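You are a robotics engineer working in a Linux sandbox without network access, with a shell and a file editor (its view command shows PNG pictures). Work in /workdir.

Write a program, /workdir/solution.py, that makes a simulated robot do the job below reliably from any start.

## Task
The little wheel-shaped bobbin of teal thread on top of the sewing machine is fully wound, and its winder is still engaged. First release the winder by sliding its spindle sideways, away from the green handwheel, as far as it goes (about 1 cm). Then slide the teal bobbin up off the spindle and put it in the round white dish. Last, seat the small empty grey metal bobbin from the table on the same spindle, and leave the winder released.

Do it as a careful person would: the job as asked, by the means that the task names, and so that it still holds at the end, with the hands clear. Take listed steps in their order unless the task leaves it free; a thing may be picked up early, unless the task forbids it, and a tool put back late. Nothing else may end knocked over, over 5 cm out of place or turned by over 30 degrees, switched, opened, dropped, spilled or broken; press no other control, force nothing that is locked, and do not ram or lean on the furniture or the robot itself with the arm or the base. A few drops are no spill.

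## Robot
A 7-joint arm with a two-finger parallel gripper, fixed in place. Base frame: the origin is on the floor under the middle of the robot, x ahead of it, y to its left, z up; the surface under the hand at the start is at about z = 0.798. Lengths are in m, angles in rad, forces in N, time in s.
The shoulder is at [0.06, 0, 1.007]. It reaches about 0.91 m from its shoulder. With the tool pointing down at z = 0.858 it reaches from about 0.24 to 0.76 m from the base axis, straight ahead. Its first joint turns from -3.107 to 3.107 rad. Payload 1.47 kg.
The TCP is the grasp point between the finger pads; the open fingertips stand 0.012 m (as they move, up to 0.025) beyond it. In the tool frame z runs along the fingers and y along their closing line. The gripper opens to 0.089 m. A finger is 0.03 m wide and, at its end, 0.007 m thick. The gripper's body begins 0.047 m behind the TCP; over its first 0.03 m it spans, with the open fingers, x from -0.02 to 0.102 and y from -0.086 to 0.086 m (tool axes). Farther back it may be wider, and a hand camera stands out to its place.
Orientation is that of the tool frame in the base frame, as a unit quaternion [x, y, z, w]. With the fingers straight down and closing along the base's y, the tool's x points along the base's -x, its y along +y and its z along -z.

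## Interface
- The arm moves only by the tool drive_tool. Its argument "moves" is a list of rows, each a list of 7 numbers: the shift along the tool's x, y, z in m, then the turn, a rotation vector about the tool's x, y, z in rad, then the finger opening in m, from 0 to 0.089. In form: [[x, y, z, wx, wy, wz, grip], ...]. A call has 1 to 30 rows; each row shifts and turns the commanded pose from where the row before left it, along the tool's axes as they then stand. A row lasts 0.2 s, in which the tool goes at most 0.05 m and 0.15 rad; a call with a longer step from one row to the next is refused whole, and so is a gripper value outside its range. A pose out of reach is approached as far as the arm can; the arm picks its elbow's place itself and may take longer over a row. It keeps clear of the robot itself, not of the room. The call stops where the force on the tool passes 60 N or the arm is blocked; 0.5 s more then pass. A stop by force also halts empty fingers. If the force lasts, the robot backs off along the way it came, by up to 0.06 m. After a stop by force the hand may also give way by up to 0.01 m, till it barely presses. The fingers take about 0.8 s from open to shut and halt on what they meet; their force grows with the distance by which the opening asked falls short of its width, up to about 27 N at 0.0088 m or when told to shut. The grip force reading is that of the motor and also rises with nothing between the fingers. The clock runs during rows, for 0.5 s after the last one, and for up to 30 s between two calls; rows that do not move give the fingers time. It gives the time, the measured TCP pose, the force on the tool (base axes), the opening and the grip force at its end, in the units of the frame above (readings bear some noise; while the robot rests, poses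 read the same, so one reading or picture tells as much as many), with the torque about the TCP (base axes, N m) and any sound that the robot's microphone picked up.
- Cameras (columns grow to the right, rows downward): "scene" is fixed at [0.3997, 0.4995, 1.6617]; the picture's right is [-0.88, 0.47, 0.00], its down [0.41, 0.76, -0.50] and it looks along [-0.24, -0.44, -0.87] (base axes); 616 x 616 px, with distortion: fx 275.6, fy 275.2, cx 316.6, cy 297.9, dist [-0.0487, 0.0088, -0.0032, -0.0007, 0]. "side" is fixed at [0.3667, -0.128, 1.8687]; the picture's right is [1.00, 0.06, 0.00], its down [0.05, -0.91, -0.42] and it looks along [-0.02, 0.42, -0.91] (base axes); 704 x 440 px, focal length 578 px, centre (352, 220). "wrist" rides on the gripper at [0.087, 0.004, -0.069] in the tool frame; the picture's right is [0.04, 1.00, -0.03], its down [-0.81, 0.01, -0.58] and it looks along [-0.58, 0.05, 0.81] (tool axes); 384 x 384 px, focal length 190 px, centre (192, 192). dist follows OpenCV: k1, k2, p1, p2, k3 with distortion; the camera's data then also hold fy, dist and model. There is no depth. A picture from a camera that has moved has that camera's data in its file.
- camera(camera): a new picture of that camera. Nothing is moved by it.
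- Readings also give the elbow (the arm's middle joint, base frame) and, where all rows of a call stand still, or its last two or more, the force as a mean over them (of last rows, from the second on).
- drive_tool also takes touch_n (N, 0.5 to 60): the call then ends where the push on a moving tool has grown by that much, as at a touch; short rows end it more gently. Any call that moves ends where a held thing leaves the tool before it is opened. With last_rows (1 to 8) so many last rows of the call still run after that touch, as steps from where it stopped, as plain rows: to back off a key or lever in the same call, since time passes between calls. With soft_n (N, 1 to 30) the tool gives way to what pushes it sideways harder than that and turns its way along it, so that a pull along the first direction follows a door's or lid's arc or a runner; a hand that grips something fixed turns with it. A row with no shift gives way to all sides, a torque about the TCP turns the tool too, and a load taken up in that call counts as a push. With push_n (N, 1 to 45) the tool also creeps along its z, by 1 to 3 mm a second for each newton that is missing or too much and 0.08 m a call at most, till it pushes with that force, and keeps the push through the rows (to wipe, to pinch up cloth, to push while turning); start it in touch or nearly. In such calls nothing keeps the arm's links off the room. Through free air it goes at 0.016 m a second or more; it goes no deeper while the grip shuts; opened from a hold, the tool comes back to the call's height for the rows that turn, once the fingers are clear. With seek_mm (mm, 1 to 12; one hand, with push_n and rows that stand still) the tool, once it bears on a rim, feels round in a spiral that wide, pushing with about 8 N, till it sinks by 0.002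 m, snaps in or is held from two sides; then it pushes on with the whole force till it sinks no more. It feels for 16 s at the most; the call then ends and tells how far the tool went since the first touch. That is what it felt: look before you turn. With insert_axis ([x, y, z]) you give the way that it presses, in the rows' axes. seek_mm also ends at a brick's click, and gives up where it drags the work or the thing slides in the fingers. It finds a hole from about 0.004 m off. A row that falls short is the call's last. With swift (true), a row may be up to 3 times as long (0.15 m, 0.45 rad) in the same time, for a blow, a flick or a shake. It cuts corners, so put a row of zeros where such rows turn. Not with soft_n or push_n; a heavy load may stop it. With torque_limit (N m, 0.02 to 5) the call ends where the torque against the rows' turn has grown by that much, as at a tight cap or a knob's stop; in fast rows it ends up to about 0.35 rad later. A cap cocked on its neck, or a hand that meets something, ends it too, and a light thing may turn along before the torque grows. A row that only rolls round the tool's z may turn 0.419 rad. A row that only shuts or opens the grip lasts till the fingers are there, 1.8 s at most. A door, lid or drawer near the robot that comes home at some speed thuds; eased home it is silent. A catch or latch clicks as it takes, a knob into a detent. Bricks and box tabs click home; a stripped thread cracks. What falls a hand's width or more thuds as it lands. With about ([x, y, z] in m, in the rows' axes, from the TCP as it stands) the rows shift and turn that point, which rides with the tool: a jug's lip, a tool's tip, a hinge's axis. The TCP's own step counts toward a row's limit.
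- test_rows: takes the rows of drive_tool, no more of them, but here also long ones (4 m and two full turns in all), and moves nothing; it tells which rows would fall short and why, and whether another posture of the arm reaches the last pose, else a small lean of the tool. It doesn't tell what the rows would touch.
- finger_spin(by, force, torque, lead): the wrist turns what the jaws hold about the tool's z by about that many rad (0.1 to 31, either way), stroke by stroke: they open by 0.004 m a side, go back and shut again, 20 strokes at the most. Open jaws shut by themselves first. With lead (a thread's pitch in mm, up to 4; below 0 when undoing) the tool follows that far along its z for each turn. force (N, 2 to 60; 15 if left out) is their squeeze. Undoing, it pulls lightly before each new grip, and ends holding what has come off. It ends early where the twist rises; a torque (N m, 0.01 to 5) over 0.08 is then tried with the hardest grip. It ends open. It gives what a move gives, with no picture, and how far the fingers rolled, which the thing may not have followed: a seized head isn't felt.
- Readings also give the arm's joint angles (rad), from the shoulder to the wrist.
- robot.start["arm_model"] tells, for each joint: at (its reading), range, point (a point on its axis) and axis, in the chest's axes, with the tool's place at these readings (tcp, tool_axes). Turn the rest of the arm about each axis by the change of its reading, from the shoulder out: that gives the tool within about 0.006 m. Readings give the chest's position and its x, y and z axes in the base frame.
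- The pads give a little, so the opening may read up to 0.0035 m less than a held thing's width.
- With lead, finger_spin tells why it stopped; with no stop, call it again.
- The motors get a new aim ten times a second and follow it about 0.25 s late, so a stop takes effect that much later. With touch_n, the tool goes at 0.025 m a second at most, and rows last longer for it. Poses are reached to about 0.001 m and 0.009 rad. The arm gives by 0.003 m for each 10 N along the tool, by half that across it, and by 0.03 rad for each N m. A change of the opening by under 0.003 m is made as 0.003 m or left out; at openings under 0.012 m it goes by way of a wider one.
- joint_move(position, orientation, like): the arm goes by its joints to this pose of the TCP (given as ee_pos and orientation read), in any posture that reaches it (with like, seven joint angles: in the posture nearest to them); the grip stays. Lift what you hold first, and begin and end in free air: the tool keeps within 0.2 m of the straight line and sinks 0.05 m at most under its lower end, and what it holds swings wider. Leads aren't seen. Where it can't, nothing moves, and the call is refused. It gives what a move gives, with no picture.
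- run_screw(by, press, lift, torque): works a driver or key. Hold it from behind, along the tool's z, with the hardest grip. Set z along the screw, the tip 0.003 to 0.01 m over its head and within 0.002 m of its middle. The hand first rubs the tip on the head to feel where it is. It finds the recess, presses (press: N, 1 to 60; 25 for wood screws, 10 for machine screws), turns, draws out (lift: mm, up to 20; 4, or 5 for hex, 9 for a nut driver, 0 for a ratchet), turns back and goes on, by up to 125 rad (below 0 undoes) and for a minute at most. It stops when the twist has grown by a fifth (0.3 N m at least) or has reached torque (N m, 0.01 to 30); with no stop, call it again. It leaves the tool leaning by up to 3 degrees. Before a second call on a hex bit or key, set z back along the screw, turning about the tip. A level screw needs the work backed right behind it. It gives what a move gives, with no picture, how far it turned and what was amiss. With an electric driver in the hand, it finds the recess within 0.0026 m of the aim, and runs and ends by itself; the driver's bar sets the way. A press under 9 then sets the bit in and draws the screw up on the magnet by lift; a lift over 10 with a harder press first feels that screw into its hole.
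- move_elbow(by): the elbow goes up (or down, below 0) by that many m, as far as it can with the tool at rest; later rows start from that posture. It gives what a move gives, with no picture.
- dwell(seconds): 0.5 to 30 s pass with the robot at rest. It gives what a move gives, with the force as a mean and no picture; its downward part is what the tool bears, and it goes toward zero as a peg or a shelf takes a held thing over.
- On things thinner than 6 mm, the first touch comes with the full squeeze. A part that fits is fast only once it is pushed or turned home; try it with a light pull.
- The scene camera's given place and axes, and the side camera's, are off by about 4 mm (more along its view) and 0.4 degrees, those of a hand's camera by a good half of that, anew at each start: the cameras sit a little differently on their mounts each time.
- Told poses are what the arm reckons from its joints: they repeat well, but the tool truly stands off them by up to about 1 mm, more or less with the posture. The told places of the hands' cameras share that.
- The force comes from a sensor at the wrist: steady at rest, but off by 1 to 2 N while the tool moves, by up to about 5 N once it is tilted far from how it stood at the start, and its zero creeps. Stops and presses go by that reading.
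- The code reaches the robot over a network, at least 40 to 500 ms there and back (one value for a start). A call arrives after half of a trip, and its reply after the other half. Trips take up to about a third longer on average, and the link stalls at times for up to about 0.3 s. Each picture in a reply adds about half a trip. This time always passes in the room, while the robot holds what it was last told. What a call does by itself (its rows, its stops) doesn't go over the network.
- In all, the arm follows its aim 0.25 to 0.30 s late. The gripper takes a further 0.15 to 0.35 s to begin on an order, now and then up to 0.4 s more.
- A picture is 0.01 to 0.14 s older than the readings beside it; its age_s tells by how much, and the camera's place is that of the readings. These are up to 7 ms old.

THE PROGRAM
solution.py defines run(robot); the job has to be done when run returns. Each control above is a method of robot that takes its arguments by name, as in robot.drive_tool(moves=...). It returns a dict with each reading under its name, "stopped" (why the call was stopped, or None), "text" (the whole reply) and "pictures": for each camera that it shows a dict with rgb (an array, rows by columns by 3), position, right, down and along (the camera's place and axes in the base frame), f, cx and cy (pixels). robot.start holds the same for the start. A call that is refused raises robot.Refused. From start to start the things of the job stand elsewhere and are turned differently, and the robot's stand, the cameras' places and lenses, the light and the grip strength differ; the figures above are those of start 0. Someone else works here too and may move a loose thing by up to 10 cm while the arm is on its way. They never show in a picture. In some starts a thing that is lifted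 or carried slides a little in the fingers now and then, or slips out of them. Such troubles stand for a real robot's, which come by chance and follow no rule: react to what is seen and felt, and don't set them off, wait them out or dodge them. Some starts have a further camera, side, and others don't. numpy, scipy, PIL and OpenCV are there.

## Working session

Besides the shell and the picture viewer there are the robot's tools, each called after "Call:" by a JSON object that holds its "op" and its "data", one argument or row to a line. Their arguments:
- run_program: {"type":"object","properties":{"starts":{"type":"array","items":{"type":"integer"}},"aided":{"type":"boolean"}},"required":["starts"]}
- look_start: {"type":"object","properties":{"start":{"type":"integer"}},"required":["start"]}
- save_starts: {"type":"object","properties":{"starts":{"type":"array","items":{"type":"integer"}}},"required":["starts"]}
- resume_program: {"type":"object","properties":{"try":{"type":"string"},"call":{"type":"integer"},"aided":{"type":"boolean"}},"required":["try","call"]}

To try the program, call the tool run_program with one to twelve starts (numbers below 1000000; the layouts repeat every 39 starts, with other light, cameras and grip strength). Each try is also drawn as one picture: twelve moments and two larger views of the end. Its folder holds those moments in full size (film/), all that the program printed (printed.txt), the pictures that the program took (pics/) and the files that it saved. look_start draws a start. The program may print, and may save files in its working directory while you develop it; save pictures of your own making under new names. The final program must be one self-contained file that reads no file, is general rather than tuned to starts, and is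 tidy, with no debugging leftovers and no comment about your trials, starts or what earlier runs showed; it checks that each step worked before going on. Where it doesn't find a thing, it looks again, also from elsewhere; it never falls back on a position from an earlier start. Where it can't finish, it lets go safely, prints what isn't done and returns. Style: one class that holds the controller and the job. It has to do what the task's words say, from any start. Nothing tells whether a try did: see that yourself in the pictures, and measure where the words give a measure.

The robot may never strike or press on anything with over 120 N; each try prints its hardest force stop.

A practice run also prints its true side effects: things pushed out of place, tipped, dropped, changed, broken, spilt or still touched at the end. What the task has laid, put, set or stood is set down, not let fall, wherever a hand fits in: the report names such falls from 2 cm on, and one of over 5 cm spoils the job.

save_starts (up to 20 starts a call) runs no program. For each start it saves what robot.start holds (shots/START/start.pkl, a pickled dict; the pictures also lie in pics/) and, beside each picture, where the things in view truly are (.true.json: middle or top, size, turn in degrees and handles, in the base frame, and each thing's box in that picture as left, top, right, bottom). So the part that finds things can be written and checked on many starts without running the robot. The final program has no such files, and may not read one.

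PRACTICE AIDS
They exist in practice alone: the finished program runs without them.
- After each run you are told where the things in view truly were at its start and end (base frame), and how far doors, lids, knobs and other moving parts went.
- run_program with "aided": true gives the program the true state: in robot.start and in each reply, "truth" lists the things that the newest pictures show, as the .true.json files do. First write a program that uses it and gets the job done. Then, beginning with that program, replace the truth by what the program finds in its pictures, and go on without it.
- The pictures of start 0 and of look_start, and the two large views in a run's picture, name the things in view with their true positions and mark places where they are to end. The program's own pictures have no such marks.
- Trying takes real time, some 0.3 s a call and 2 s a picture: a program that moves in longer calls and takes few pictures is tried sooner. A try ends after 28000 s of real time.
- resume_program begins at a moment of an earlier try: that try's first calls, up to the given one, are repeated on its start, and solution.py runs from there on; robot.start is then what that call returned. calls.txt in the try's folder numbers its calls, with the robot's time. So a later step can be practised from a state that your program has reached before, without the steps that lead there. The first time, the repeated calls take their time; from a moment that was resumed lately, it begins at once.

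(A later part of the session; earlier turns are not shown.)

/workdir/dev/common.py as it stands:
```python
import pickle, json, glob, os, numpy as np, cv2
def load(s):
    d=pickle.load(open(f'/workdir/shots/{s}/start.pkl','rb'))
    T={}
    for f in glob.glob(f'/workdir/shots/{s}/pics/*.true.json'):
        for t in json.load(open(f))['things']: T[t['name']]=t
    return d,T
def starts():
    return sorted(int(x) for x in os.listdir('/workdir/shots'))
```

View /workdir/dev/m_scene_0.png

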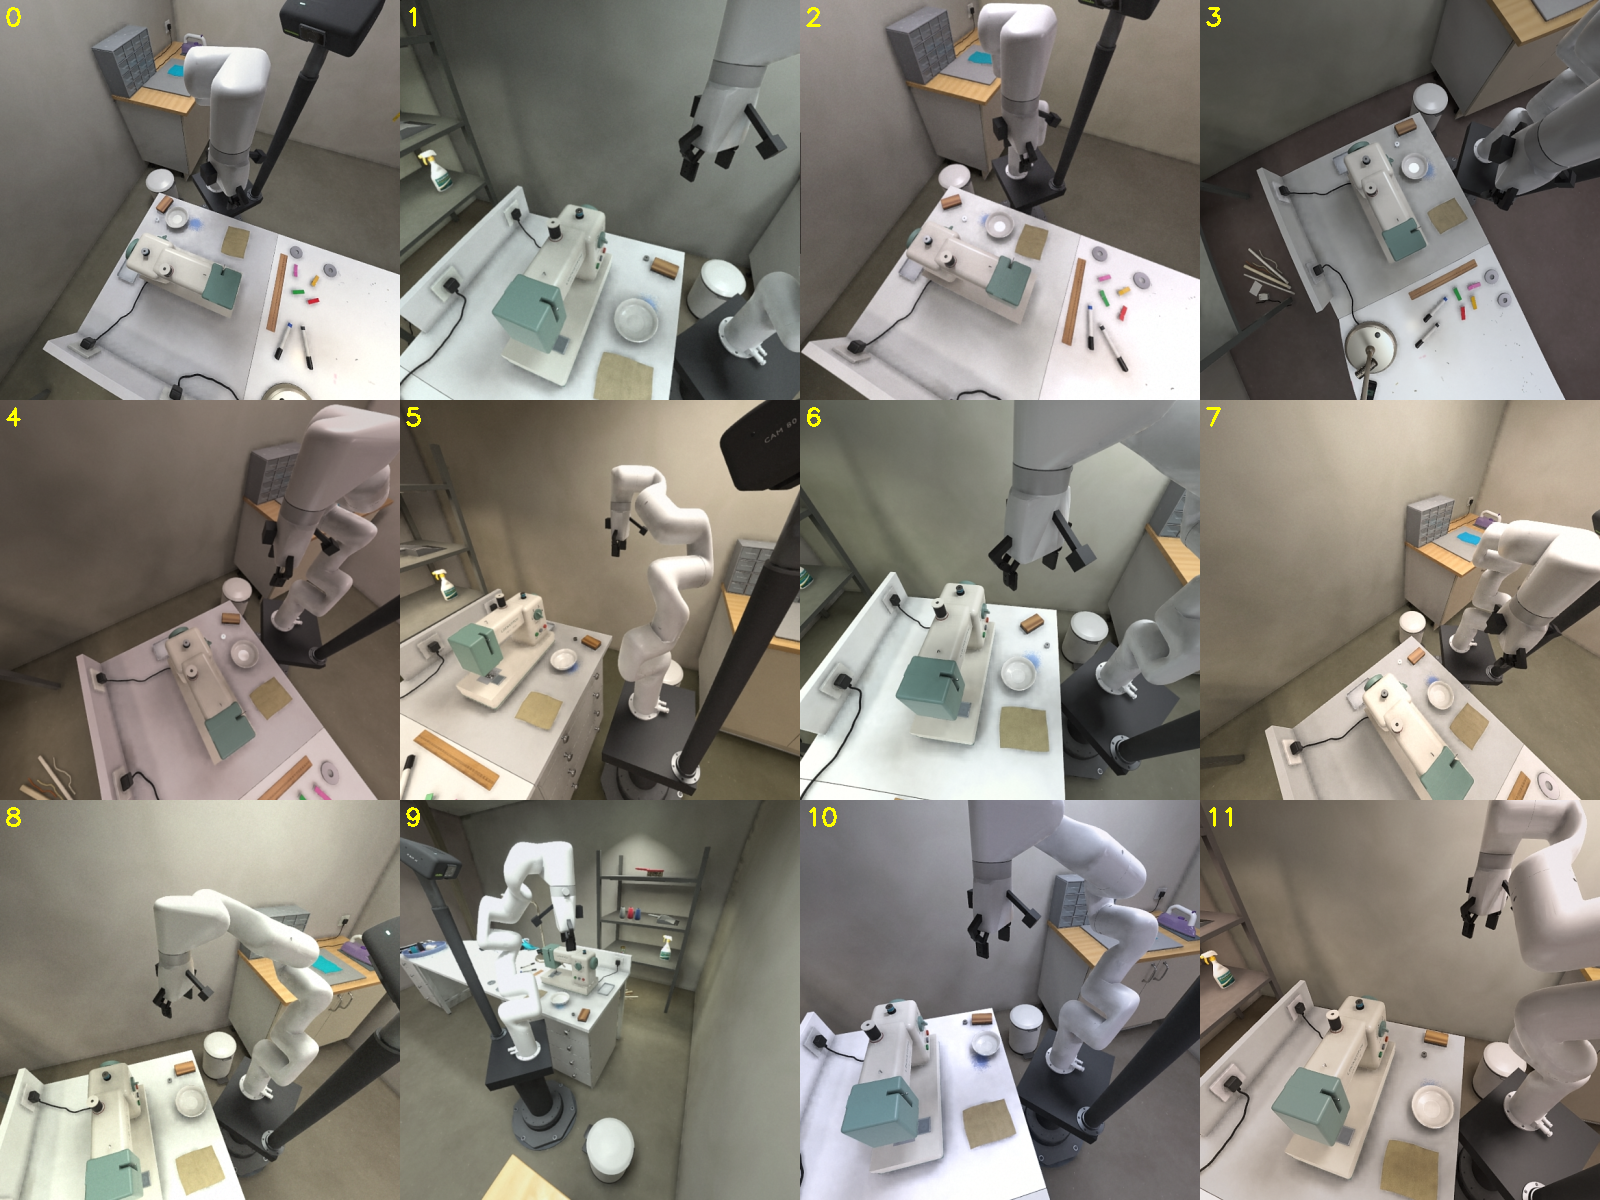

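View /workdir/dev/m_wrist_0.png

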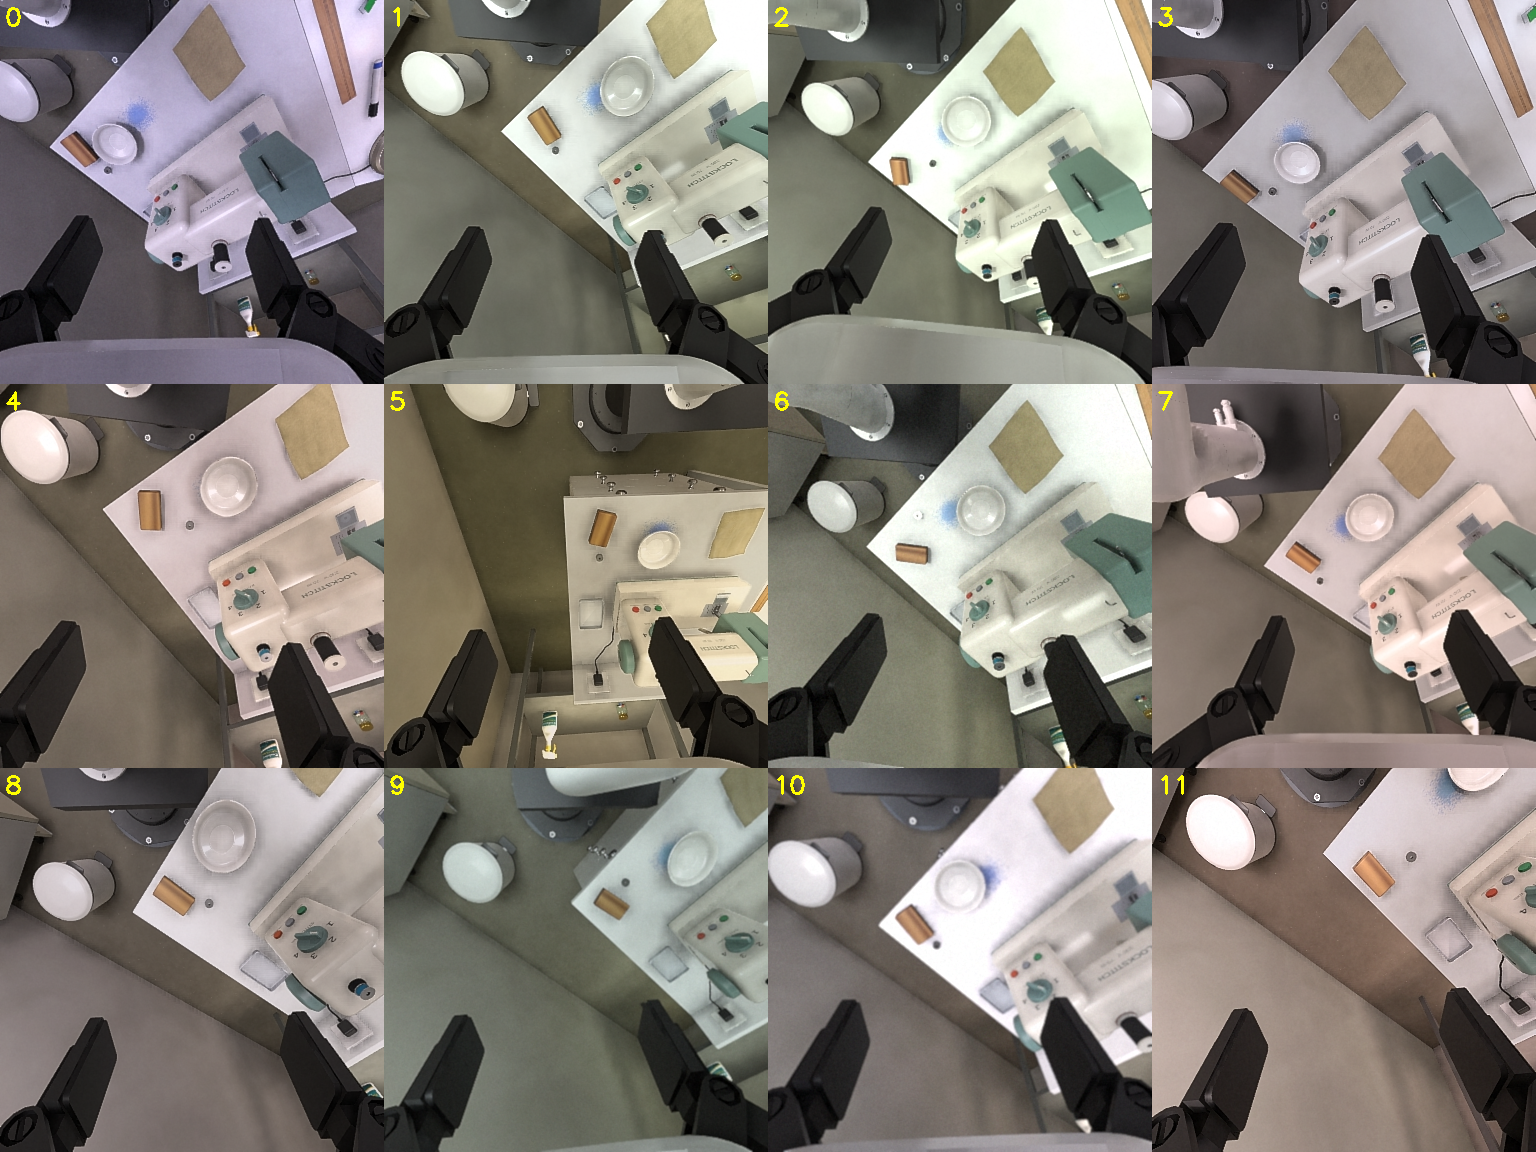

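View /workdir/dev/m_side_0.png

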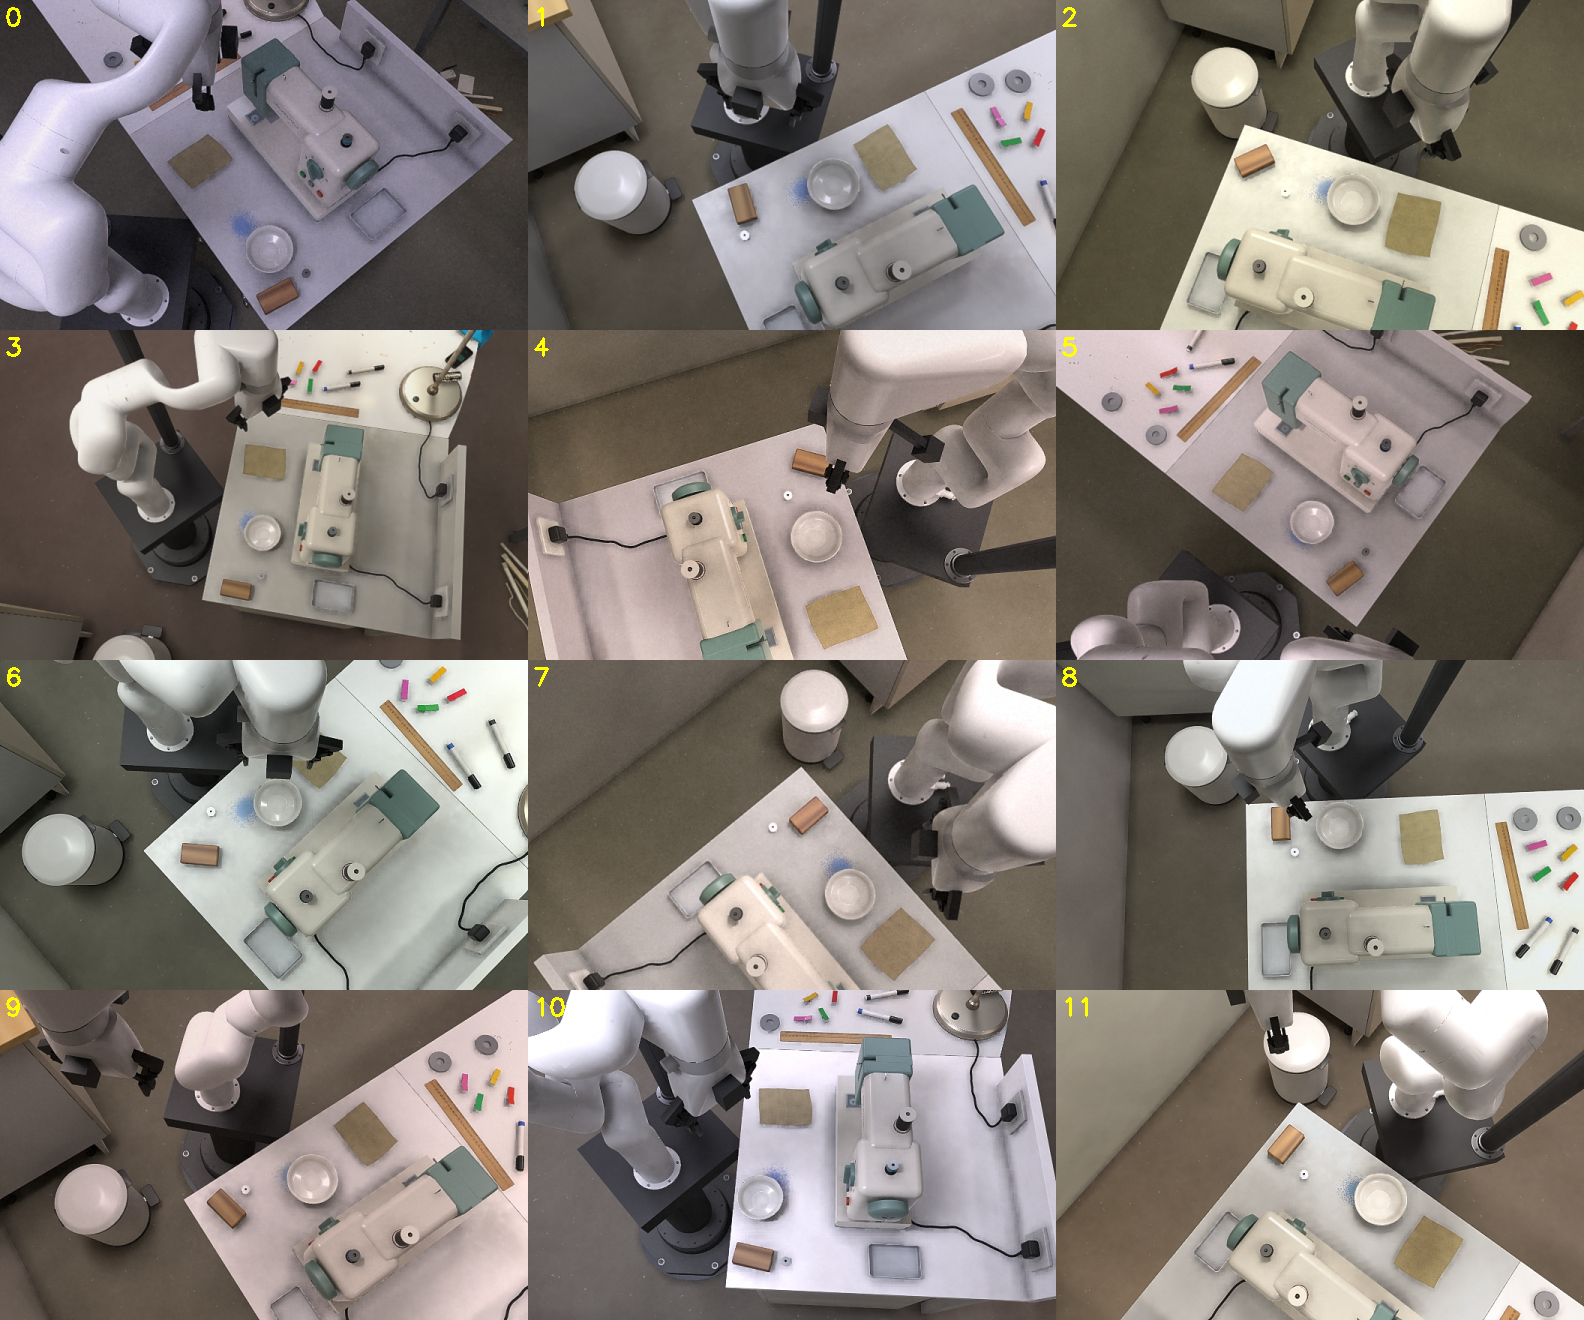

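View /workdir/dev/m_scene_1.png

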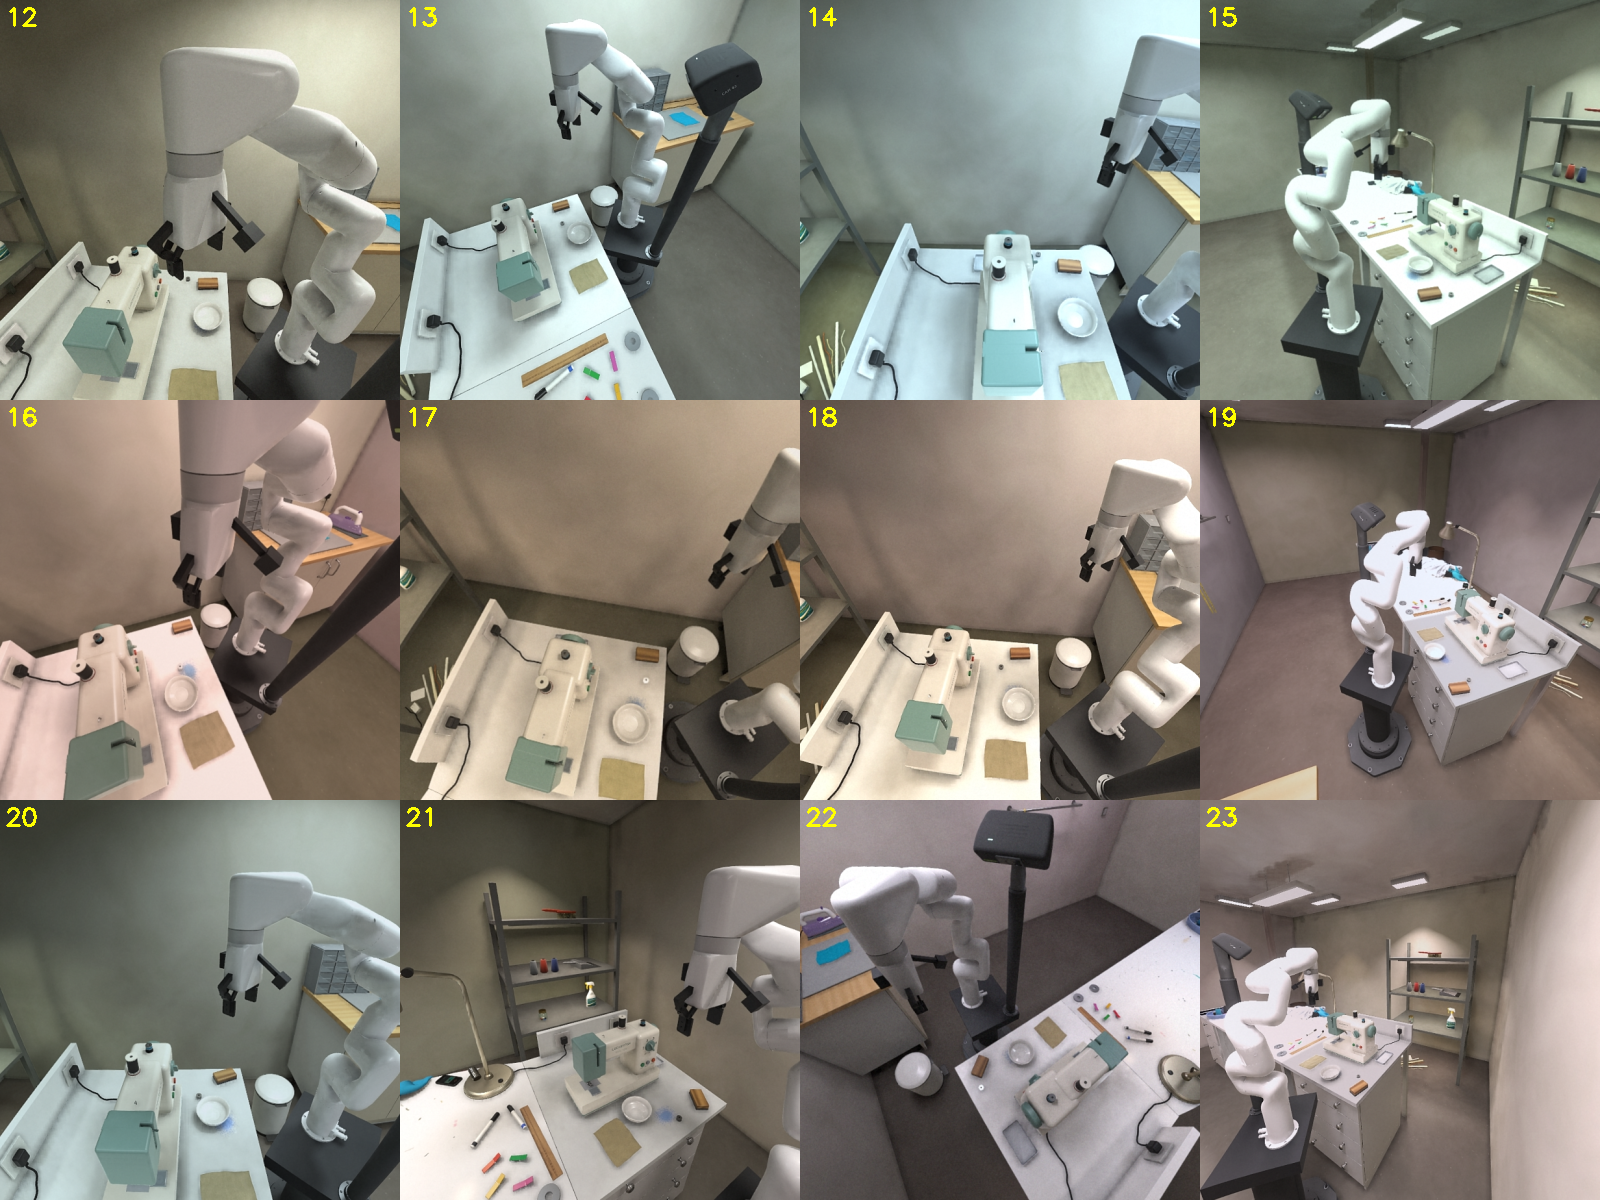

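```bash
cd /workdir/dev; python3 -c "
from common import *
np.set_printoptions(precision=3,suppress=True,linewidth=200)
for s in starts():
    d,T=load(s)
    w=T['bobbin winder']; c=np.array(w['centre']); y=np.radians(T['bobbin']['yaw']); a=np.array(w['axis']); a/=np.linalg.norm(a)
    R=np.array([a,[-a[1],a[0],0],[0,0,1]])
    o=''
    for n in ('empty bobbin','sorting dish','felt dusting block','handwheel','spool of thread','stitch length dial'):
        if n in T:
            p=T[n].get('centre',T[n].get('top')); o+=f' {n[:5]} {R@(np.array(p)-c)}'
    print(s,round(np.degrees(np.arctan2(a[1],a[0]))),'base',(R@-c)[:2],o)
d,T=load(8)
for n in ('felt dusting block','take-up lever'): print(T[n])
d,T=load(2); print(T['sorting dish'])
d,T=load(0)
w=T['bobbin winder']; c=np.array(w['centre']); a=np.array(w['axis']); a/=np.linalg.norm(a)
R=np.array([a,[-a[1],a[0],0],[0,0,1]])
for n,t in T.items(): print(n,R@(np.array(t.get('centre',t.get('top')))-c))
from scipy.spatial.transform import Rotation as Ro
for s in starts():
    d,T=load(s); p=d['pictures']['wrist']; Rt=Ro.from_quat(d['orientation']).as_matrix()
    print(s,Rt.T@(p['position']-d['ee_pos']),Rt.T@p['along'],Rt.T@p['right'],p['f'],p.get('dist'),d['joint angles'])
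"
```

```text
0 -49 base [-0.106 -0.584]  empty [ 0.133 -0.186 -0.269] sorti [ 0.036 -0.226 -0.267] handw [ 0.064  0.003 -0.06 ] spool [-0.092  0.025  0.026] stitc [-0.01  -0.07  -0.067]
1 -48 base [-0.071 -0.585]  empty [ 0.125 -0.198 -0.269] sorti [-0.119 -0.212 -0.268] handw [ 0.065  0.003 -0.06 ] spool [-0.093  0.024  0.026] stitc [-0.01  -0.071 -0.067]
2 -46 base [-0.1   -0.639]  empty [ 0.042 -0.199 -0.269] sorti [-0.121 -0.227 -0.257] handw [ 0.065  0.003 -0.06 ] spool [-0.092  0.025  0.027] stitc [-0.011 -0.07  -0.067]
3 -46 base [-0.124 -0.606]  empty [ 0.105 -0.168 -0.269] sorti [-0.025 -0.187 -0.268] handw [ 0.066  0.004 -0.059] spool [-0.092  0.024  0.027] stitc [-0.01  -0.07  -0.066]
4 -52 base [-0.059 -0.582]  empty [ 0.042 -0.192 -0.268] sorti [-0.079 -0.224 -0.267] handw [ 0.064  0.003 -0.059] spool [-0.092  0.025  0.027] stitc [-0.01  -0.07  -0.066]
5 -91 base [-0.082 -0.629]  empty [ 0.107 -0.167 -0.269] sorti [-0.05  -0.195 -0.268] stitc [-0.01  -0.069 -0.067]
6 -44 base [-0.104 -0.587]  empty [ 0.013 -0.291 -0.268] sorti [-0.12  -0.191 -0.255] handw [ 0.065  0.003 -0.059] spool [-0.092  0.025  0.027] stitc [-0.011 -0.07  -0.066]
7 -46 base [-0.045 -0.588]  empty [ 0.128 -0.178 -0.269] sorti [-0.115 -0.21  -0.268] handw [ 0.066  0.003 -0.06 ] spool [-0.092  0.025  0.027] stitc [-0.01  -0.07  -0.067]
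8 -38 base [-0.087 -0.595]  empty [ 0.071 -0.194 -0.269] sorti [-0.052 -0.258 -0.267] felt  [ 0.107 -0.274 -0.262] handw [ 0.065  0.003 -0.06 ] spool [-0.092  0.025  0.026] stitc [-0.01  -0.07  -0.067]
9 -45 base [-0.075 -0.602]  empty [ 0.062 -0.269 -0.269] sorti [-0.084 -0.195 -0.268]
10 -45 base [-0.146 -0.599]  empty [ 0.139 -0.199 -0.269] sorti [-0.007 -0.267 -0.256] handw [ 0.066  0.003 -0.06 ] spool [-0.091  0.026  0.026] stitc [-0.009 -0.069 -0.067]
11 -49 base [-0.06  -0.591]  empty [ 0.073 -0.191 -0.269] sorti [-0.112 -0.25  -0.268] handw [ 0.065  0.002 -0.06 ] stitc [-0.01  -0.07  -0.067]
12 -51 base [-0.142 -0.615]  empty [ 0.144 -0.152 -0.269] sorti [-0.051 -0.254 -0.268] spool [-0.092  0.026  0.027] stitc [-0.011 -0.069 -0.067]
13 -52 base [-0.087 -0.6  ]  empty [ 0.031 -0.193 -0.268] sorti [-0.073 -0.255 -0.267] handw [ 0.065  0.003 -0.059] spool [-0.093  0.025  0.027] stitc [-0.01  -0.07  -0.066]
14 -41 base [-0.096 -0.607]  empty [ 0.174 -0.141 -0.269] sorti [-0.094 -0.228 -0.267] felt  [ 0.111 -0.255 -0.261] handw [ 0.065  0.004 -0.06 ] spool [-0.092  0.024  0.027] stitc [-0.01  -0.07  -0.067]
15 -49 base [-0.074 -0.623]  empty [ 0.13  -0.179 -0.269] sorti [-0.083 -0.18  -0.267] spool [-0.092  0.025  0.027] stitc [-0.01  -0.07  -0.066]
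16 -40 base [-0.045 -0.58 ]  empty [-0.031 -0.209 -0.269] sorti [-0.13  -0.186 -0.268] handw [ 0.066  0.002 -0.06 ] spool [-0.092  0.024  0.026] stitc [-0.009 -0.07  -0.067]
17 -38 base [-0.058 -0.66 ]  empty [ 0.054 -0.261 -0.269] sorti [-0.104 -0.223 -0.268]
18 -39 base [-0.141 -0.641]  empty [ 0.062 -0.172 -0.269] sorti [-0.098 -0.255 -0.267]
19 -49 base [-0.139 -0.632]  empty [ 0.102 -0.199 -0.268] sorti [-0.112 -0.28  -0.266] spool [-0.092  0.025  0.027]
20 -47 base [-0.1   -0.625]  empty [ 0.053 -0.149 -0.269] sorti [-0.03  -0.196 -0.256] handw [ 0.066  0.003 -0.06 ] spool [-0.091  0.025  0.026] stitc [-0.01  -0.07  -0.067]
21 -88 base [-0.054 -0.654]  empty [-0.026 -0.277 -0.269] sorti [-0.149 -0.17  -0.268] spool [-0.092  0.025  0.027] stitc [-0.01  -0.07  -0.067]
22 5 base [-0.119 -0.65 ]  empty [ 0.146 -0.192 -0.269] sorti [-0.083 -0.217 -0.267]
23 -43 base [-0.055 -0.62 ]  empty [ 0.089 -0.181 -0.268] sorti [-0.064 -0.256 -0.267] handw [ 0.064  0.003 -0.059] spool [-0.093  0.025  0.027] stitc [-0.01  -0.07  -0.066]
24 -45 base [-0.133 -0.589]  empty [ 0.155 -0.163 -0.268] sorti [-0.072 -0.231 -0.267] spool [-0.092  0.025  0.027] stitc [-0.01  -0.07  -0.066]
25 -96 base [-0.147 -0.612]  empty [ 0.071 -0.218 -0.268] sorti [-0.053 -0.226 -0.268] felt  [ 0.131 -0.26  -0.261] handw [ 0.065  0.003 -0.059] spool [-0.092  0.025  0.027] stitc [-0.01  -0.069 -0.066]
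26 -52 base [-0.141 -0.602]  empty [ 0.089 -0.166 -0.269] sorti [-0.055 -0.236 -0.268] spool [-0.093  0.025  0.026] stitc [-0.01  -0.07  -0.067]
{'name': 'felt dusting block', 'centre': [0.351, 0.133, 0.803], 'size': [0.09, 0.05, 0.026], 'yaw': 52.0, 'tilt': 0, 'foot_top_z': [0.79, 0.816], 'box': [268, 401, 302, 427]}
{'name': 'take-up lever', 'centre': [0.215, 0.536, 1.046], 'moves': 'slides', 'axis': [0.0, 0.0, -1.0], 'now': 0.0001, 'shut_open': [0.0, 0.05], 'box': [187, 560, 211, 568]}
{'name': 'sorting dish', 'centre': [0.283, 0.3, 0.813], 'size': [0.125, 0.122, 0.035], 'yaw': 32.0, 'tilt': 0, 'foot_top_z': [0.795, 0.83], 'box': [285, 325, 330, 366]}
bobbin winder [0. 0. 0.]
bobbin [-0.001 -0.001  0.013]
sorting dish [ 0.036 -0.226 -0.267]
empty bobbin [ 0.133 -0.186 -0.269]
bobbin winder spindle [0. 0. 0.]
spool of thread [-0.092  0.025  0.026]
stitch length dial [-0.01  -0.07  -0.067]
sew key [-0.042 -0.067 -0.153]
sewing machine [-0.143 -0.    -0.112]
reverse key [-0.011 -0.067 -0.153]
handwheel [ 0.064  0.003 -0.06 ]
sewing machine power key [ 0.021 -0.066 -0.153]
bobbin cover [-0.262 -0.048 -0.203]
0 [ 0.088  0.004 -0.069] [-0.583  0.047  0.811] [ 0.04   0.999 -0.03 ] 190.0 None [0.979, -0.206, 0.033, 1.395, 0.007, 1.951, -2.128]
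1 [ 0.092 -0.003 -0.067] [-0.568  0.053  0.821] [ 0.054  0.998 -0.027] 192.4 None [1.047, -0.424, -0.258, 1.447, -0.122, 2.103, -2.393]
2 [ 0.085  0.002 -0.065] [-0.583 -0.048  0.811] [0.026 0.997 0.078] 191.3 None [1.072, -0.208, 0.009, 1.407, 0.002, 1.941, -2.059]
3 [ 0.085  0.002 -0.066] [-0.535  0.022  0.845] [0.06  0.998 0.011] 216.8 None [0.862, -0.18, 0.202, 1.344, 0.04, 1.972, -2.063]
4 [ 0.088 -0.005 -0.065] [-0.488  0.027  0.872] [0.103 0.994 0.026] 238.0 None [0.888, -0.351, -0.143, 1.332, -0.058, 2.154, -2.419]
5 [ 0.093  0.001 -0.065] [-0.551  0.025  0.834] [-0.039  0.998 -0.056] 201.7 None [-0.815, -0.211, -0.098, 1.384, -0.023, 1.967, 2.22]
6 [ 0.083 -0.002 -0.064] [-0.461 -0.042  0.886] [0.071 0.994 0.084] 189.8 None [0.918, -0.209, 0.014, 1.386, 0.003, 1.965, -2.208]
7 [ 0.089 -0.005 -0.069] [-0.538 -0.061  0.841] [-0.072  0.997  0.027] 205.3 None [1.237, -0.386, 0.009, 1.545, 0.003, 1.986, -1.894]
8 [ 0.087 -0.002 -0.067] [-0.473  0.006  0.881] [-0.022  1.    -0.018] 210.4 None [1.124, -0.361, -0.377, 1.529, -0.14, 1.948, -2.424]
9 [ 0.092  0.003 -0.067] [-0.516  0.055  0.855] [-0.027  0.996 -0.081] 199.8 None [-1.592, -0.689, 0.567, 1.436, 0.459, 2.257, 2.311]
10 [ 0.083 -0.002 -0.065] [-0.518  0.046  0.854] [ 0.017  0.999 -0.044] 224.8 None [1.168, -0.555, -0.368, 1.625, -0.213, 2.032, -2.388]
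11 [ 0.083  0.005 -0.064] [-0.544 -0.031  0.838] [-0.101  0.995 -0.028] 212.4 None [-1.588, -0.695, 0.775, 1.461, 0.562, 2.14, 2.524]
12 [ 0.088 -0.003 -0.066] [-0.502 -0.013  0.865] [0.066 0.997 0.053] 200.0 None [1.005, -0.131, 0.051, 1.223, 0.007, 2.049, -2.084]
13 [ 0.088  0.001 -0.067] [-0.473  0.004  0.881] [0.085 0.996 0.04 ] 192.2 None [1.389, -0.478, -0.543, 1.286, -0.309, 2.248, -2.44]
14 [ 0.092  0.004 -0.068] [-0.512  0.016  0.859] [0.043 0.999 0.008] 197.8 None [1.199, -0.318, -0.483, 1.447, -0.161, 1.97, -2.468]
15 [ 0.088 -0.005 -0.066] [-0.56   0.058  0.827] [ 0.077  0.997 -0.018] 218.1 None [1.23, -0.375, 0.005, 1.511, 0.002, 2.005, -1.906]
16 [ 0.092 -0.002 -0.066] [-0.587  0.009  0.809] [-0.02   0.999 -0.025] 224.8 None [1.22, -0.333, 0.007, 1.417, 0.003, 2.061, -1.915]
17 [ 0.089 -0.005 -0.065] [-0.584  0.061  0.81 ] [ 0.023  0.998 -0.059] 198.1 None [1.677, -0.63, -0.777, 1.456, -0.504, 2.107, -2.407]
18 [ 0.085 -0.002 -0.068] [-0.505 -0.047  0.862] [-0.015  0.999  0.046] 239.3 None [1.597, -0.702, -0.586, 1.314, -0.536, 2.367, -2.417]
19 [ 0.091  0.001 -0.064] [-0.546  0.058  0.836] [ 0.096  0.995 -0.006] 226.8 None [1.354, -0.347, 0.009, 1.482, 0.003, 2.009, -1.778]
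20 [ 0.089 -0.004 -0.068] [-0.447  0.033  0.894] [-0.032  0.998 -0.053] 219.8 None [0.75, -0.311, -0.003, 1.518, -0.002, 1.934, -2.395]
21 [ 0.087 -0.001 -0.065] [-0.528  0.028  0.849] [ 0.041  0.999 -0.008] 206.6 None [2.136, -0.705, -0.602, 1.319, -0.546, 2.354, -1.892]
22 [ 0.092  0.001 -0.065] [-0.558  0.023  0.83 ] [ 0.024  1.    -0.012] 214.3 None [0.885, -0.23, 0.014, 1.431, 0.003, 1.941, -2.243]
23 [ 0.084  0.005 -0.064] [-0.515  0.047  0.856] [-0.033  0.997 -0.074] 207.4 None [1.206, -0.182, 0.009, 1.386, 0.002, 1.937, -1.927]
24 [ 0.086  0.004 -0.065] [-0.463  0.058  0.885] [-0.025  0.997 -0.078] 196.1 None [1.379, -0.155, 0.012, 1.372, 0.002, 1.927, -1.749]
25 [ 0.088 -0.002 -0.068] [-0.554  0.05   0.831] [ 0.04   0.999 -0.034] 237.1 None [-0.826, -0.225, -0.019, 1.408, -0.005, 1.96, 2.297]
26 [ 0.089  0.003 -0.068] [-0.583 -0.022  0.812] [0.009 0.999 0.034] 232.5 None [1.077, -0.246, 0.052, 1.203, 0.016, 2.183, -2.007]
```

```bash
cd /workdir; cat > dev/base.py <<'E'
import numpy as np, cv2, pickle
from scipy.spatial.transform import Rotation as Ro
np.set_printoptions(precision=4,suppress=True,linewidth=200)
class B:
    def __init__(s,robot):
        s.r=robot; s.last=robot.start
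        s.p=np.array(s.last['ee_pos'],float); s.R=Ro.from_quat(s.last['orientation']).as_matrix(); s.g=0.089
        s.T={}; s.note(s.last); s.n=0
    def note(s,o):
        s.last=o
        tr=o.get('truth')
        if tr:
            if isinstance(tr,dict): tr=tr.get('things',[])
            for t in tr: s.T[t['name']]=t
    def down(s,xdir,tilt=0):
        x=np.array([xdir[0],xdir[1],0.]); x/=np.linalg.norm(x); z=np.array([0,0,-1.])
        return np.c_[x,np.cross(z,x),z]@Ro.from_rotvec([0,tilt,0]).as_matrix()
    def go(s,p=None,R=None,g=None,step=0.04,hold=0,**kw):
        p=s.p if p is None else np.array(p,float); R=s.R if R is None else R; g=s.g if g is None else g
        rv=Ro.from_matrix(s.R.T@R).as_rotvec()
        n=max(1,int(np.ceil(max(np.linalg.norm(p-s.p)/step,np.linalg.norm(rv)/0.14))))
        rows=[];Rc=s.R
        for i in range(n):
            rows.append([*map(float,Rc.T@(p-s.p)/n),*map(float,rv/n),g]); Rc=Rc@Ro.from_rotvec(rv/n).as_matrix()
        rows+=[[0,0,0,0,0,0,g]]*hold
        for i in range(0,len(rows),30):
            o=s.r.drive_tool(moves=rows[i:i+30],**kw); s.note(o)
            if o['stopped']: break
        s.p,s.R,s.g=p,R,g
        print('go',p,'->',np.array(o['ee_pos']),'err',1000*(o['ee_pos']-p),'rot',Ro.from_matrix(R.T@Ro.from_quat(o['orientation']).as_matrix()).as_rotvec(),'F',o['force'],'open',o['opening'],o['finger_force'],o['stopped'],list(o.get('pictures',{})),'t',o['t'])
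        if o['stopped']:
            s.p=np.array(o['ee_pos'])
        return o
    def pic(s,c='wrist'):
        o=s.r.camera(camera=c); s.note(o); return o['pictures'][c]
E
cat dev/base.py > solution.py; cat >> solution.py <<'E'
def run(robot):
    s=B(robot)
    print(type(robot.start['truth']))
    w=s.T['bobbin winder']; c=np.array(w['centre']); a=np.array(w['axis']); a/=np.linalg.norm(a); b=np.array([-a[1],a[0],0]); Z=np.array([0,0,1.])
    R=s.down(-b)
    o=s.go(c+0.15*Z-0.05*b,R); print(o['text']); print(o.keys())
    o=robot.camera(camera='wrist'); print(o['text'],o.keys())
    s.go(c+0.07*Z); s.pic()
    s.go(c+0.04*Z); s.pic()
    s.go(c+0.035*Z+0.04*b); s.pic()
    s.go(c+0.05*Z+0.085*b); 
    s.go(c+0.01*Z+0.095*b); s.pic()
    s.go(c+0.05*Z+0.085*b); 
    s.go(c+0.05*Z+0.02*b,s.down(-b,-0.6)); s.pic(); s.pic('side'); s.pic('scene')
    s.go(c+0.15*Z-0.2*b,R); s.pic()
    e=np.array(s.T['empty bobbin']['centre'])
    s.go(e+0.3*Z,R); s.pic()
    s.go(e+0.1*Z,R); s.pic()
    s.go(e+0.04*Z,R); s.pic()
    s.go(g=0.035); s.pic()
    s.go(g=0.0); s.pic()
E
```

```text
(no output)
```

Call:
{"op": "run_program", "data": {
  "starts": [0],
  "aided": true
}}

```text
start 0: the program ran to its end; ended at 35 s after 28 calls; force stops 0; side effects: sorting dish was pushed out of place; sorting dish is still touched; picture: runs/003_start0/film.png
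truly, at the start (base frame, m): bobbin winder middle [0.513, 0.299, 1.073], slid to 0.012 (shut 0.0, open 0.012); bobbin middle [0.512, 0.299, 1.086], turned -49.0 degrees; sorting dish top [0.365, 0.125, 0.806], turned -144.0 degrees; empty bobbin middle [0.458, 0.077, 0.804], turned 87.0 degrees; bobbin winder spindle top [0.513, 0.299, 1.073], turned -49.0 degrees; spool of thread middle [0.472, 0.385, 1.099], turned -49.0 degrees; stitch length dial middle [0.453, 0.261, 1.006], turned to -30.0 degrees (shut -90.0, open 90.0); sew key middle [0.435, 0.287, 0.92], slid to -0.0 (shut 0.0, open 0.003); sewing machine middle [0.42, 0.407, 0.961], turned -49.0 degrees; reverse key middle [0.455, 0.264, 0.92], slid to -0.0 (shut 0.0, open 0.003); handwheel middle [0.557, 0.252, 1.013], turned to -0.0 degrees (shut 0.0, open 360.0); sewing machine power key middle [0.476, 0.24, 0.92], slid to -0.0 (shut 0.0, open 0.003); bobbin cover middle [0.306, 0.467, 0.87], slid to 0.0 (shut 0.0, open 0.038)
truly, at the end (base frame, m): bobbin winder middle [0.513, 0.299, 1.073], slid to 0.012 (shut 0.0, open 0.012); bobbin middle [0.512, 0.299, 1.086], turned -49.0 degrees; sorting dish top [0.395, 0.106, 0.819], turned -152.0 degrees; empty bobbin middle [0.46, 0.076, 0.804], turned 88.0 degrees; bobbin winder spindle top [0.513, 0.299, 1.073], turned -49.0 degrees; sorting dish middle [0.4, 0.102, 0.829], turned -152.0 degrees; felt dusting block middle [0.395, 0.009, 0.811], turned 22.0 degrees; stitch length dial middle [0.453, 0.261, 1.006], turned to -30.0 degrees (shut -90.0, open 90.0); bobbin tray middle [0.638, 0.238, 0.807], turned 41.0 degrees; handwheel middle [0.557, 0.252, 1.013], turned to -0.0 degrees (shut 0.0, open 360.0); sewing machine middle [0.42, 0.407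, 0.961], turned -49.0 degrees; spool of thread middle [0.472, 0.385, 1.099], turned -49.0 degrees; calico test scrap middle [0.166, 0.364, 0.799], its own corners [[0.075, 0.354, 0.801], [0.153, 0.279, 0.8], [0.254, 0.373, 0.799], [0.176, 0.449, 0.799]], 100% lying open; bobbin cover middle [0.306, 0.467, 0.87], slid to 0.0 (shut 0.0, open 0.038); sewing machine cord middle [0.725, 0.399, 0.809]
truly, parts that move: bobbin winder slides from 0 (shut) to 12 (open) mm: 12 at the start, 12 to 12 on the way, 12 at the end; stitch length dial turns from -90 (shut) to 90 (open) degrees: -30 at the start, -30 to -30 on the way, -30 at the end; sew key slides from 0 (shut) to 3 (open) mm: -0 at the start, -0 to -0 on the way, -0 at the end; reverse key slides from 0 (shut) to 3 (open) mm: -0 at the start, -0 to -0 on the way, -0 at the end; handwheel turns from 0 (shut) to 360 (open) degrees: -0 at the start, -0 to -0 on the way, -0 at the end; sewing machine power key slides from 0 (shut) to 3 (open) mm: -0 at the start, -0 to -0 on the way, -0 at the end; bobbin cover slides from 0 (shut) to 38 (open) mm: 0 at the start, 0 to 0 on the way, 0 at the end; take-up lever slides from 0 (shut) to 50 (open) mm: 0.1 at the start, 0.1 to 0.1 on the way, 0.1 at the end
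.0311, 1.2681]
joints allow a turn about the tool's z of: [6.283, 0.0]
chest position: [0.0001, 0.0001, 1.007]
chest axes: [[1.0, -0.0002, -0.0001], [0.0002, 1.0, -0.0001], [0.0001, 0.0001, 1.0]]
dict_keys(['stopped', 'text', 't', 'ee_pos', 'orientation', 'force', 'torque', 'opening', 'finger_force', 'joint angles', 'elbow', "joints allow a turn about the tool's z of", 'chest position', 'chest axes', 'truth', 'pictures'])
taken dict_keys(['stopped', 'text', 'taken', 'truth', 'pictures'])
go [0.513 0.299 1.143] -> [0.5129 0.2995 1.1428] err [-0.1  0.5 -0.2] rot [0.0005 0.0044 0.0008] F [0.2, 0.4, 0.2] open 0.0889 0.0 None [] t 5.4
go [0.513 0.299 1.113] -> [0.5128 0.2991 1.1131] err [-0.2  0.1  0.1] rot [ 0.0012  0.0026 -0.0011] F [-0.4, 0.3, -0.2] open 0.0889 0.0 None [] t 7.3
go [0.5434 0.325  1.108 ] -> [0.543  0.3252 1.1084] err [-0.3985  0.2013  0.4   ] rot [0.0005 0.0044 0.0008] F [-0.3, -0.2, 0.1] open 0.0889 0.1 None [] t 9.4
go [0.5776 0.3542 1.123 ] -> [0.5695 0.3474 1.119 ] err [-8.0968 -6.8472 -4.    ] rot [-0.0024 -0.0051 -0.003 ] F [0.1, -0.3, 0.0] open 0.0889 0.0 None [] t 11.6
go [0.5852 0.3607 1.083 ] -> [0.5764 0.3535 1.0791] err [-8.7964 -7.2469 -3.9   ] rot [-0.0005 -0.0044 -0.003 ] F [0.0, -0.2, -0.1] open 0.0889 0.0 None [] t 13.3
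go [0.5776 0.3542 1.123 ] -> [0.5684 0.3479 1.1189] err [-9.1968 -6.3472 -4.1   ] rot [-0.0042 -0.0058 -0.0037] F [0.0, 0.0, -0.4] open 0.0889 0.1 None [] t 15.3
go [0.5282 0.312  1.123 ] -> [0.5198 0.3047 1.1193] err [-8.3992 -7.2994 -3.7   ] rot [-0.0031 -0.0045 -0.0039] F [0.2, 0.0, 0.0] open 0.0889 0.0 None [] t 17.7
go [0.361 0.169 1.223] -> [0.3518 0.1615 1.218 ] err [-9.2076 -7.5065 -5.    ] rot [ 0.0023 -0.0119 -0.0011] F [0.2, 0.0, 0.0] open 0.0889 0.0 None [] t 22.1
go [0.458 0.077 1.104] -> [0.4495 0.0702 1.099 ] err [-8.5 -6.8 -5. ] rot [-0.0005 -0.0044 -0.0011] F [0.2, 0.3, 0.1] open 0.0889 0.0 None [] t 24.8
go [0.458 0.077 0.904] -> [0.4502 0.0706 0.8997] err [-7.8 -6.4 -4.3] rot [-0.0005 -0.0044 -0.0011] F [0.3, -0.4, -0.2] open 0.0889 0.1 None [] t 27.5
go [0.458 0.077 0.844] -> [0.4508 0.0705 0.8398] err [-7.2 -6.5 -4.2] rot [-0.0005 -0.0044 -0.0011] F [0.5, 0.0, 0.7] open 0.0889 0.0 None [] t 29.6
go [0.458 0.077 0.844] -> [0.4504 0.0707 0.8397] err [-7.6 -6.3 -4.3] rot [-0.0024 -0.0051 -0.0011] F [-0.1, 0.1, 0.1] open 0.0353 0.1 None [] t 32.0
go [0.458 0.077 0.844] -> [0.4504 0.0707 0.8399] err [-7.6 -6.3 -4.1] rot [-0.0024 -0.0051 -0.0011] F [0.2, -0.2, 0.2] open 0.0 20.9 None [] t 34.5
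```

```bash
cd /workdir/runs/003_start0; ls . pics; head -30 printed.txt; cat calls.txt | cut -c1-250
```

```text
.:
calls.txt
film
film.png
pics
printed.txt
solution.py

pics:
000_scene.json
000_scene.png
000_side.json
000_side.png
000_wrist.json
000_wrist.png
002_wrist.json
002_wrist.png
005_wrist.json
005_wrist.png
007_wrist.json
007_wrist.png
009_wrist.json
009_wrist.png
013_wrist.json
013_wrist.png
017_wrist.json
017_wrist.png
018_side.json
018_side.png
019_scene.json
019_scene.png
021_wrist.json
021_wrist.png
024_wrist.json
024_wrist.png
026_wrist.json
026_wrist.png
028_wrist.json
028_wrist.png
031_wrist.json
031_wrist.png
033_wrist.json
033_wrist.png
<class 'list'>
go [0.475  0.2665 1.223 ] -> [0.4751 0.2664 1.2236] err [ 0.0981 -0.1016  0.6   ] rot [-0.0007  0.0019  0.0008] F [0.1, 0.1, -0.8] open 0.0889 0.1 None [] t 3.0
t: 3.0
ee_pos: [0.4751, 0.2664, 1.2236]
orientation: [-0.346, 0.938, 0.0, -0.001]
force: [0.1, 0.1, -0.8]
torque: [-0.01, 0.01, 0.01]
opening: 0.0889
finger_force: 0.1
joint angles: [-0.115, 0.398, 1.101, 0.942, -0.387, 1.984, -3.06]
elbow: [0.1998, 0.0311, 1.2681]
joints allow a turn about the tool's z of: [6.283, 0.0]
chest position: [0.0001, 0.0001, 1.007]
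chest axes: [[1.0, -0.0002, -0.0001], [0.0002, 1.0, -0.0001], [0.0001, 0.0001, 1.0]]
dict_keys(['stopped', 'text', 't', 'ee_pos', 'orientation', 'force', 'torque', 'opening', 'finger_force', 'joint angles', 'elbow', "joints allow a turn about the tool's z of", 'chest position', 'chest axes', 'truth', 'pictures'])
taken dict_keys(['stopped', 'text', 'taken', 'truth', 'pictures'])
go [0.513 0.299 1.143] -> [0.5129 0.2995 1.1428] err [-0.1  0.5 -0.2] rot [0.0005 0.0044 0.0008] F [0.2, 0.4, 0.2] open 0.0889 0.0 None [] t 5.4
go [0.513 0.299 1.113] -> [0.5128 0.2991 1.1131] err [-0.2  0.1  0.1] rot [ 0.0012  0.0026 -0.0011] F [-0.4, 0.3, -0.2] open 0.0889 0.0 None [] t 7.3
go [0.5434 0.325  1.108 ] -> [0.543  0.3252 1.1084] err [-0.3985  0.2013  0.4   ] rot [0.0005 0.0044 0.0008] F [-0.3, -0.2, 0.1] open 0.0889 0.1 None [] t 9.4
go [0.5776 0.3542 1.123 ] -> [0.5695 0.3474 1.119 ] err [-8.0968 -6.8472 -4.    ] rot [-0.0024 -0.0051 -0.003 ] F [0.1, -0.3, 0.0] open 0.0889 0.0 None [] t 11.6
go [0.5852 0.3607 1.083 ] -> [0.5764 0.3535 1.0791] err [-8.7964 -7.2469 -3.9   ] rot [-0.0005 -0.0044 -0.003 ] F [0.0, -0.2, -0.1] open 0.0889 0.0 None [] t 13.3
go [0.5776 0.3542 1.123 ] -> [0.5684 0.3479 1.1189] err [-9.1968 -6.3472 -4.1   ] rot [-0.0042 -0.0058 -0.0037] F [0.0, 0.0, -0.4] open 0.0889 0.1 None [] t 15.3
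go [0.5282 0.312  1.123 ] -> [0.5198 0.3047 1.1193] err [-8.3992 -7.2994 -3.7   ] rot [-0.0031 -0.0045 -0.0039] F [0.2, 0.0, 0.0] open 0.0889 0.0 None [] t 17.7
go [0.361 0.169 1.223] -> [0.3518 0.1615 1.218 ] err [-9.2076 -7.5065 -5.    ] rot [ 0.0023 -0.0119 -0.0011] F [0.2, 0.0, 0.0] open 0.0889 0.0 None [] t 22.1
go [0.458 0.077 1.104] -> [0.4495 0.0702 1.099 ] err [-8.5 -6.8 -5. ] rot [-0.0005 -0.0044 -0.0011] F [0.2, 0.3, 0.1] open 0.0889 0.0 None [] t 24.8
go [0.458 0.077 0.904] -> [0.4502 0.0706 0.8997] err [-7.8 -6.4 -4.3] rot [-0.0005 -0.0044 -0.0011] F [0.3, -0.4, -0.2] open 0.0889 0.1 None [] t 27.5
go [0.458 0.077 0.844] -> [0.4508 0.0705 0.8398] err [-7.2 -6.5 -4.2] rot [-0.0005 -0.0044 -0.0011] F [0.5, 0.0, 0.7] open 0.0889 0.0 None [] t 29.6
go [0.458 0.077 0.844] -> [0.4504 0.0707 0.8397] err [-7.6 -6.3 -4.3] rot [-0.0024 -0.0051 -0.0011] F [-0.1, 0.1, 0.1] open 0.0353 0.1 None [] t 32.0
go [0.458 0.077 0.844] -> [0.4504 0.0707 0.8399] err [-7.6 -6.3 -4.1] rot [-0.0024 -0.0051 -0.0011] F [0.2, -0.2, 0.2] open 0.0 20.9 None [] t 34.5
1 3.0 s drive_tool
2 3.5 s camera
3 5.4 s drive_tool
4 5.9 s camera
5 7.3 s drive_tool
6 7.8 s camera
7 9.4 s drive_tool
8 9.9 s camera
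9 11.6 s drive_tool
10 13.3 s drive_tool
11 13.7 s camera
12 15.3 s drive_tool
13 17.7 s drive_tool
14 18.1 s camera
15 18.8 s camera
16 19.5 s camera
17 22.1 s drive_tool
18 22.6 s camera
19 24.8 s drive_tool
20 25.1 s camera
21 27.5 s drive_tool
22 27.9 s camera
23 29.6 s drive_tool
24 30.0 s camera
25 32.0 s drive_tool
26 32.5 s camera
27 34.5 s drive_tool
28 34.9 s camera
```

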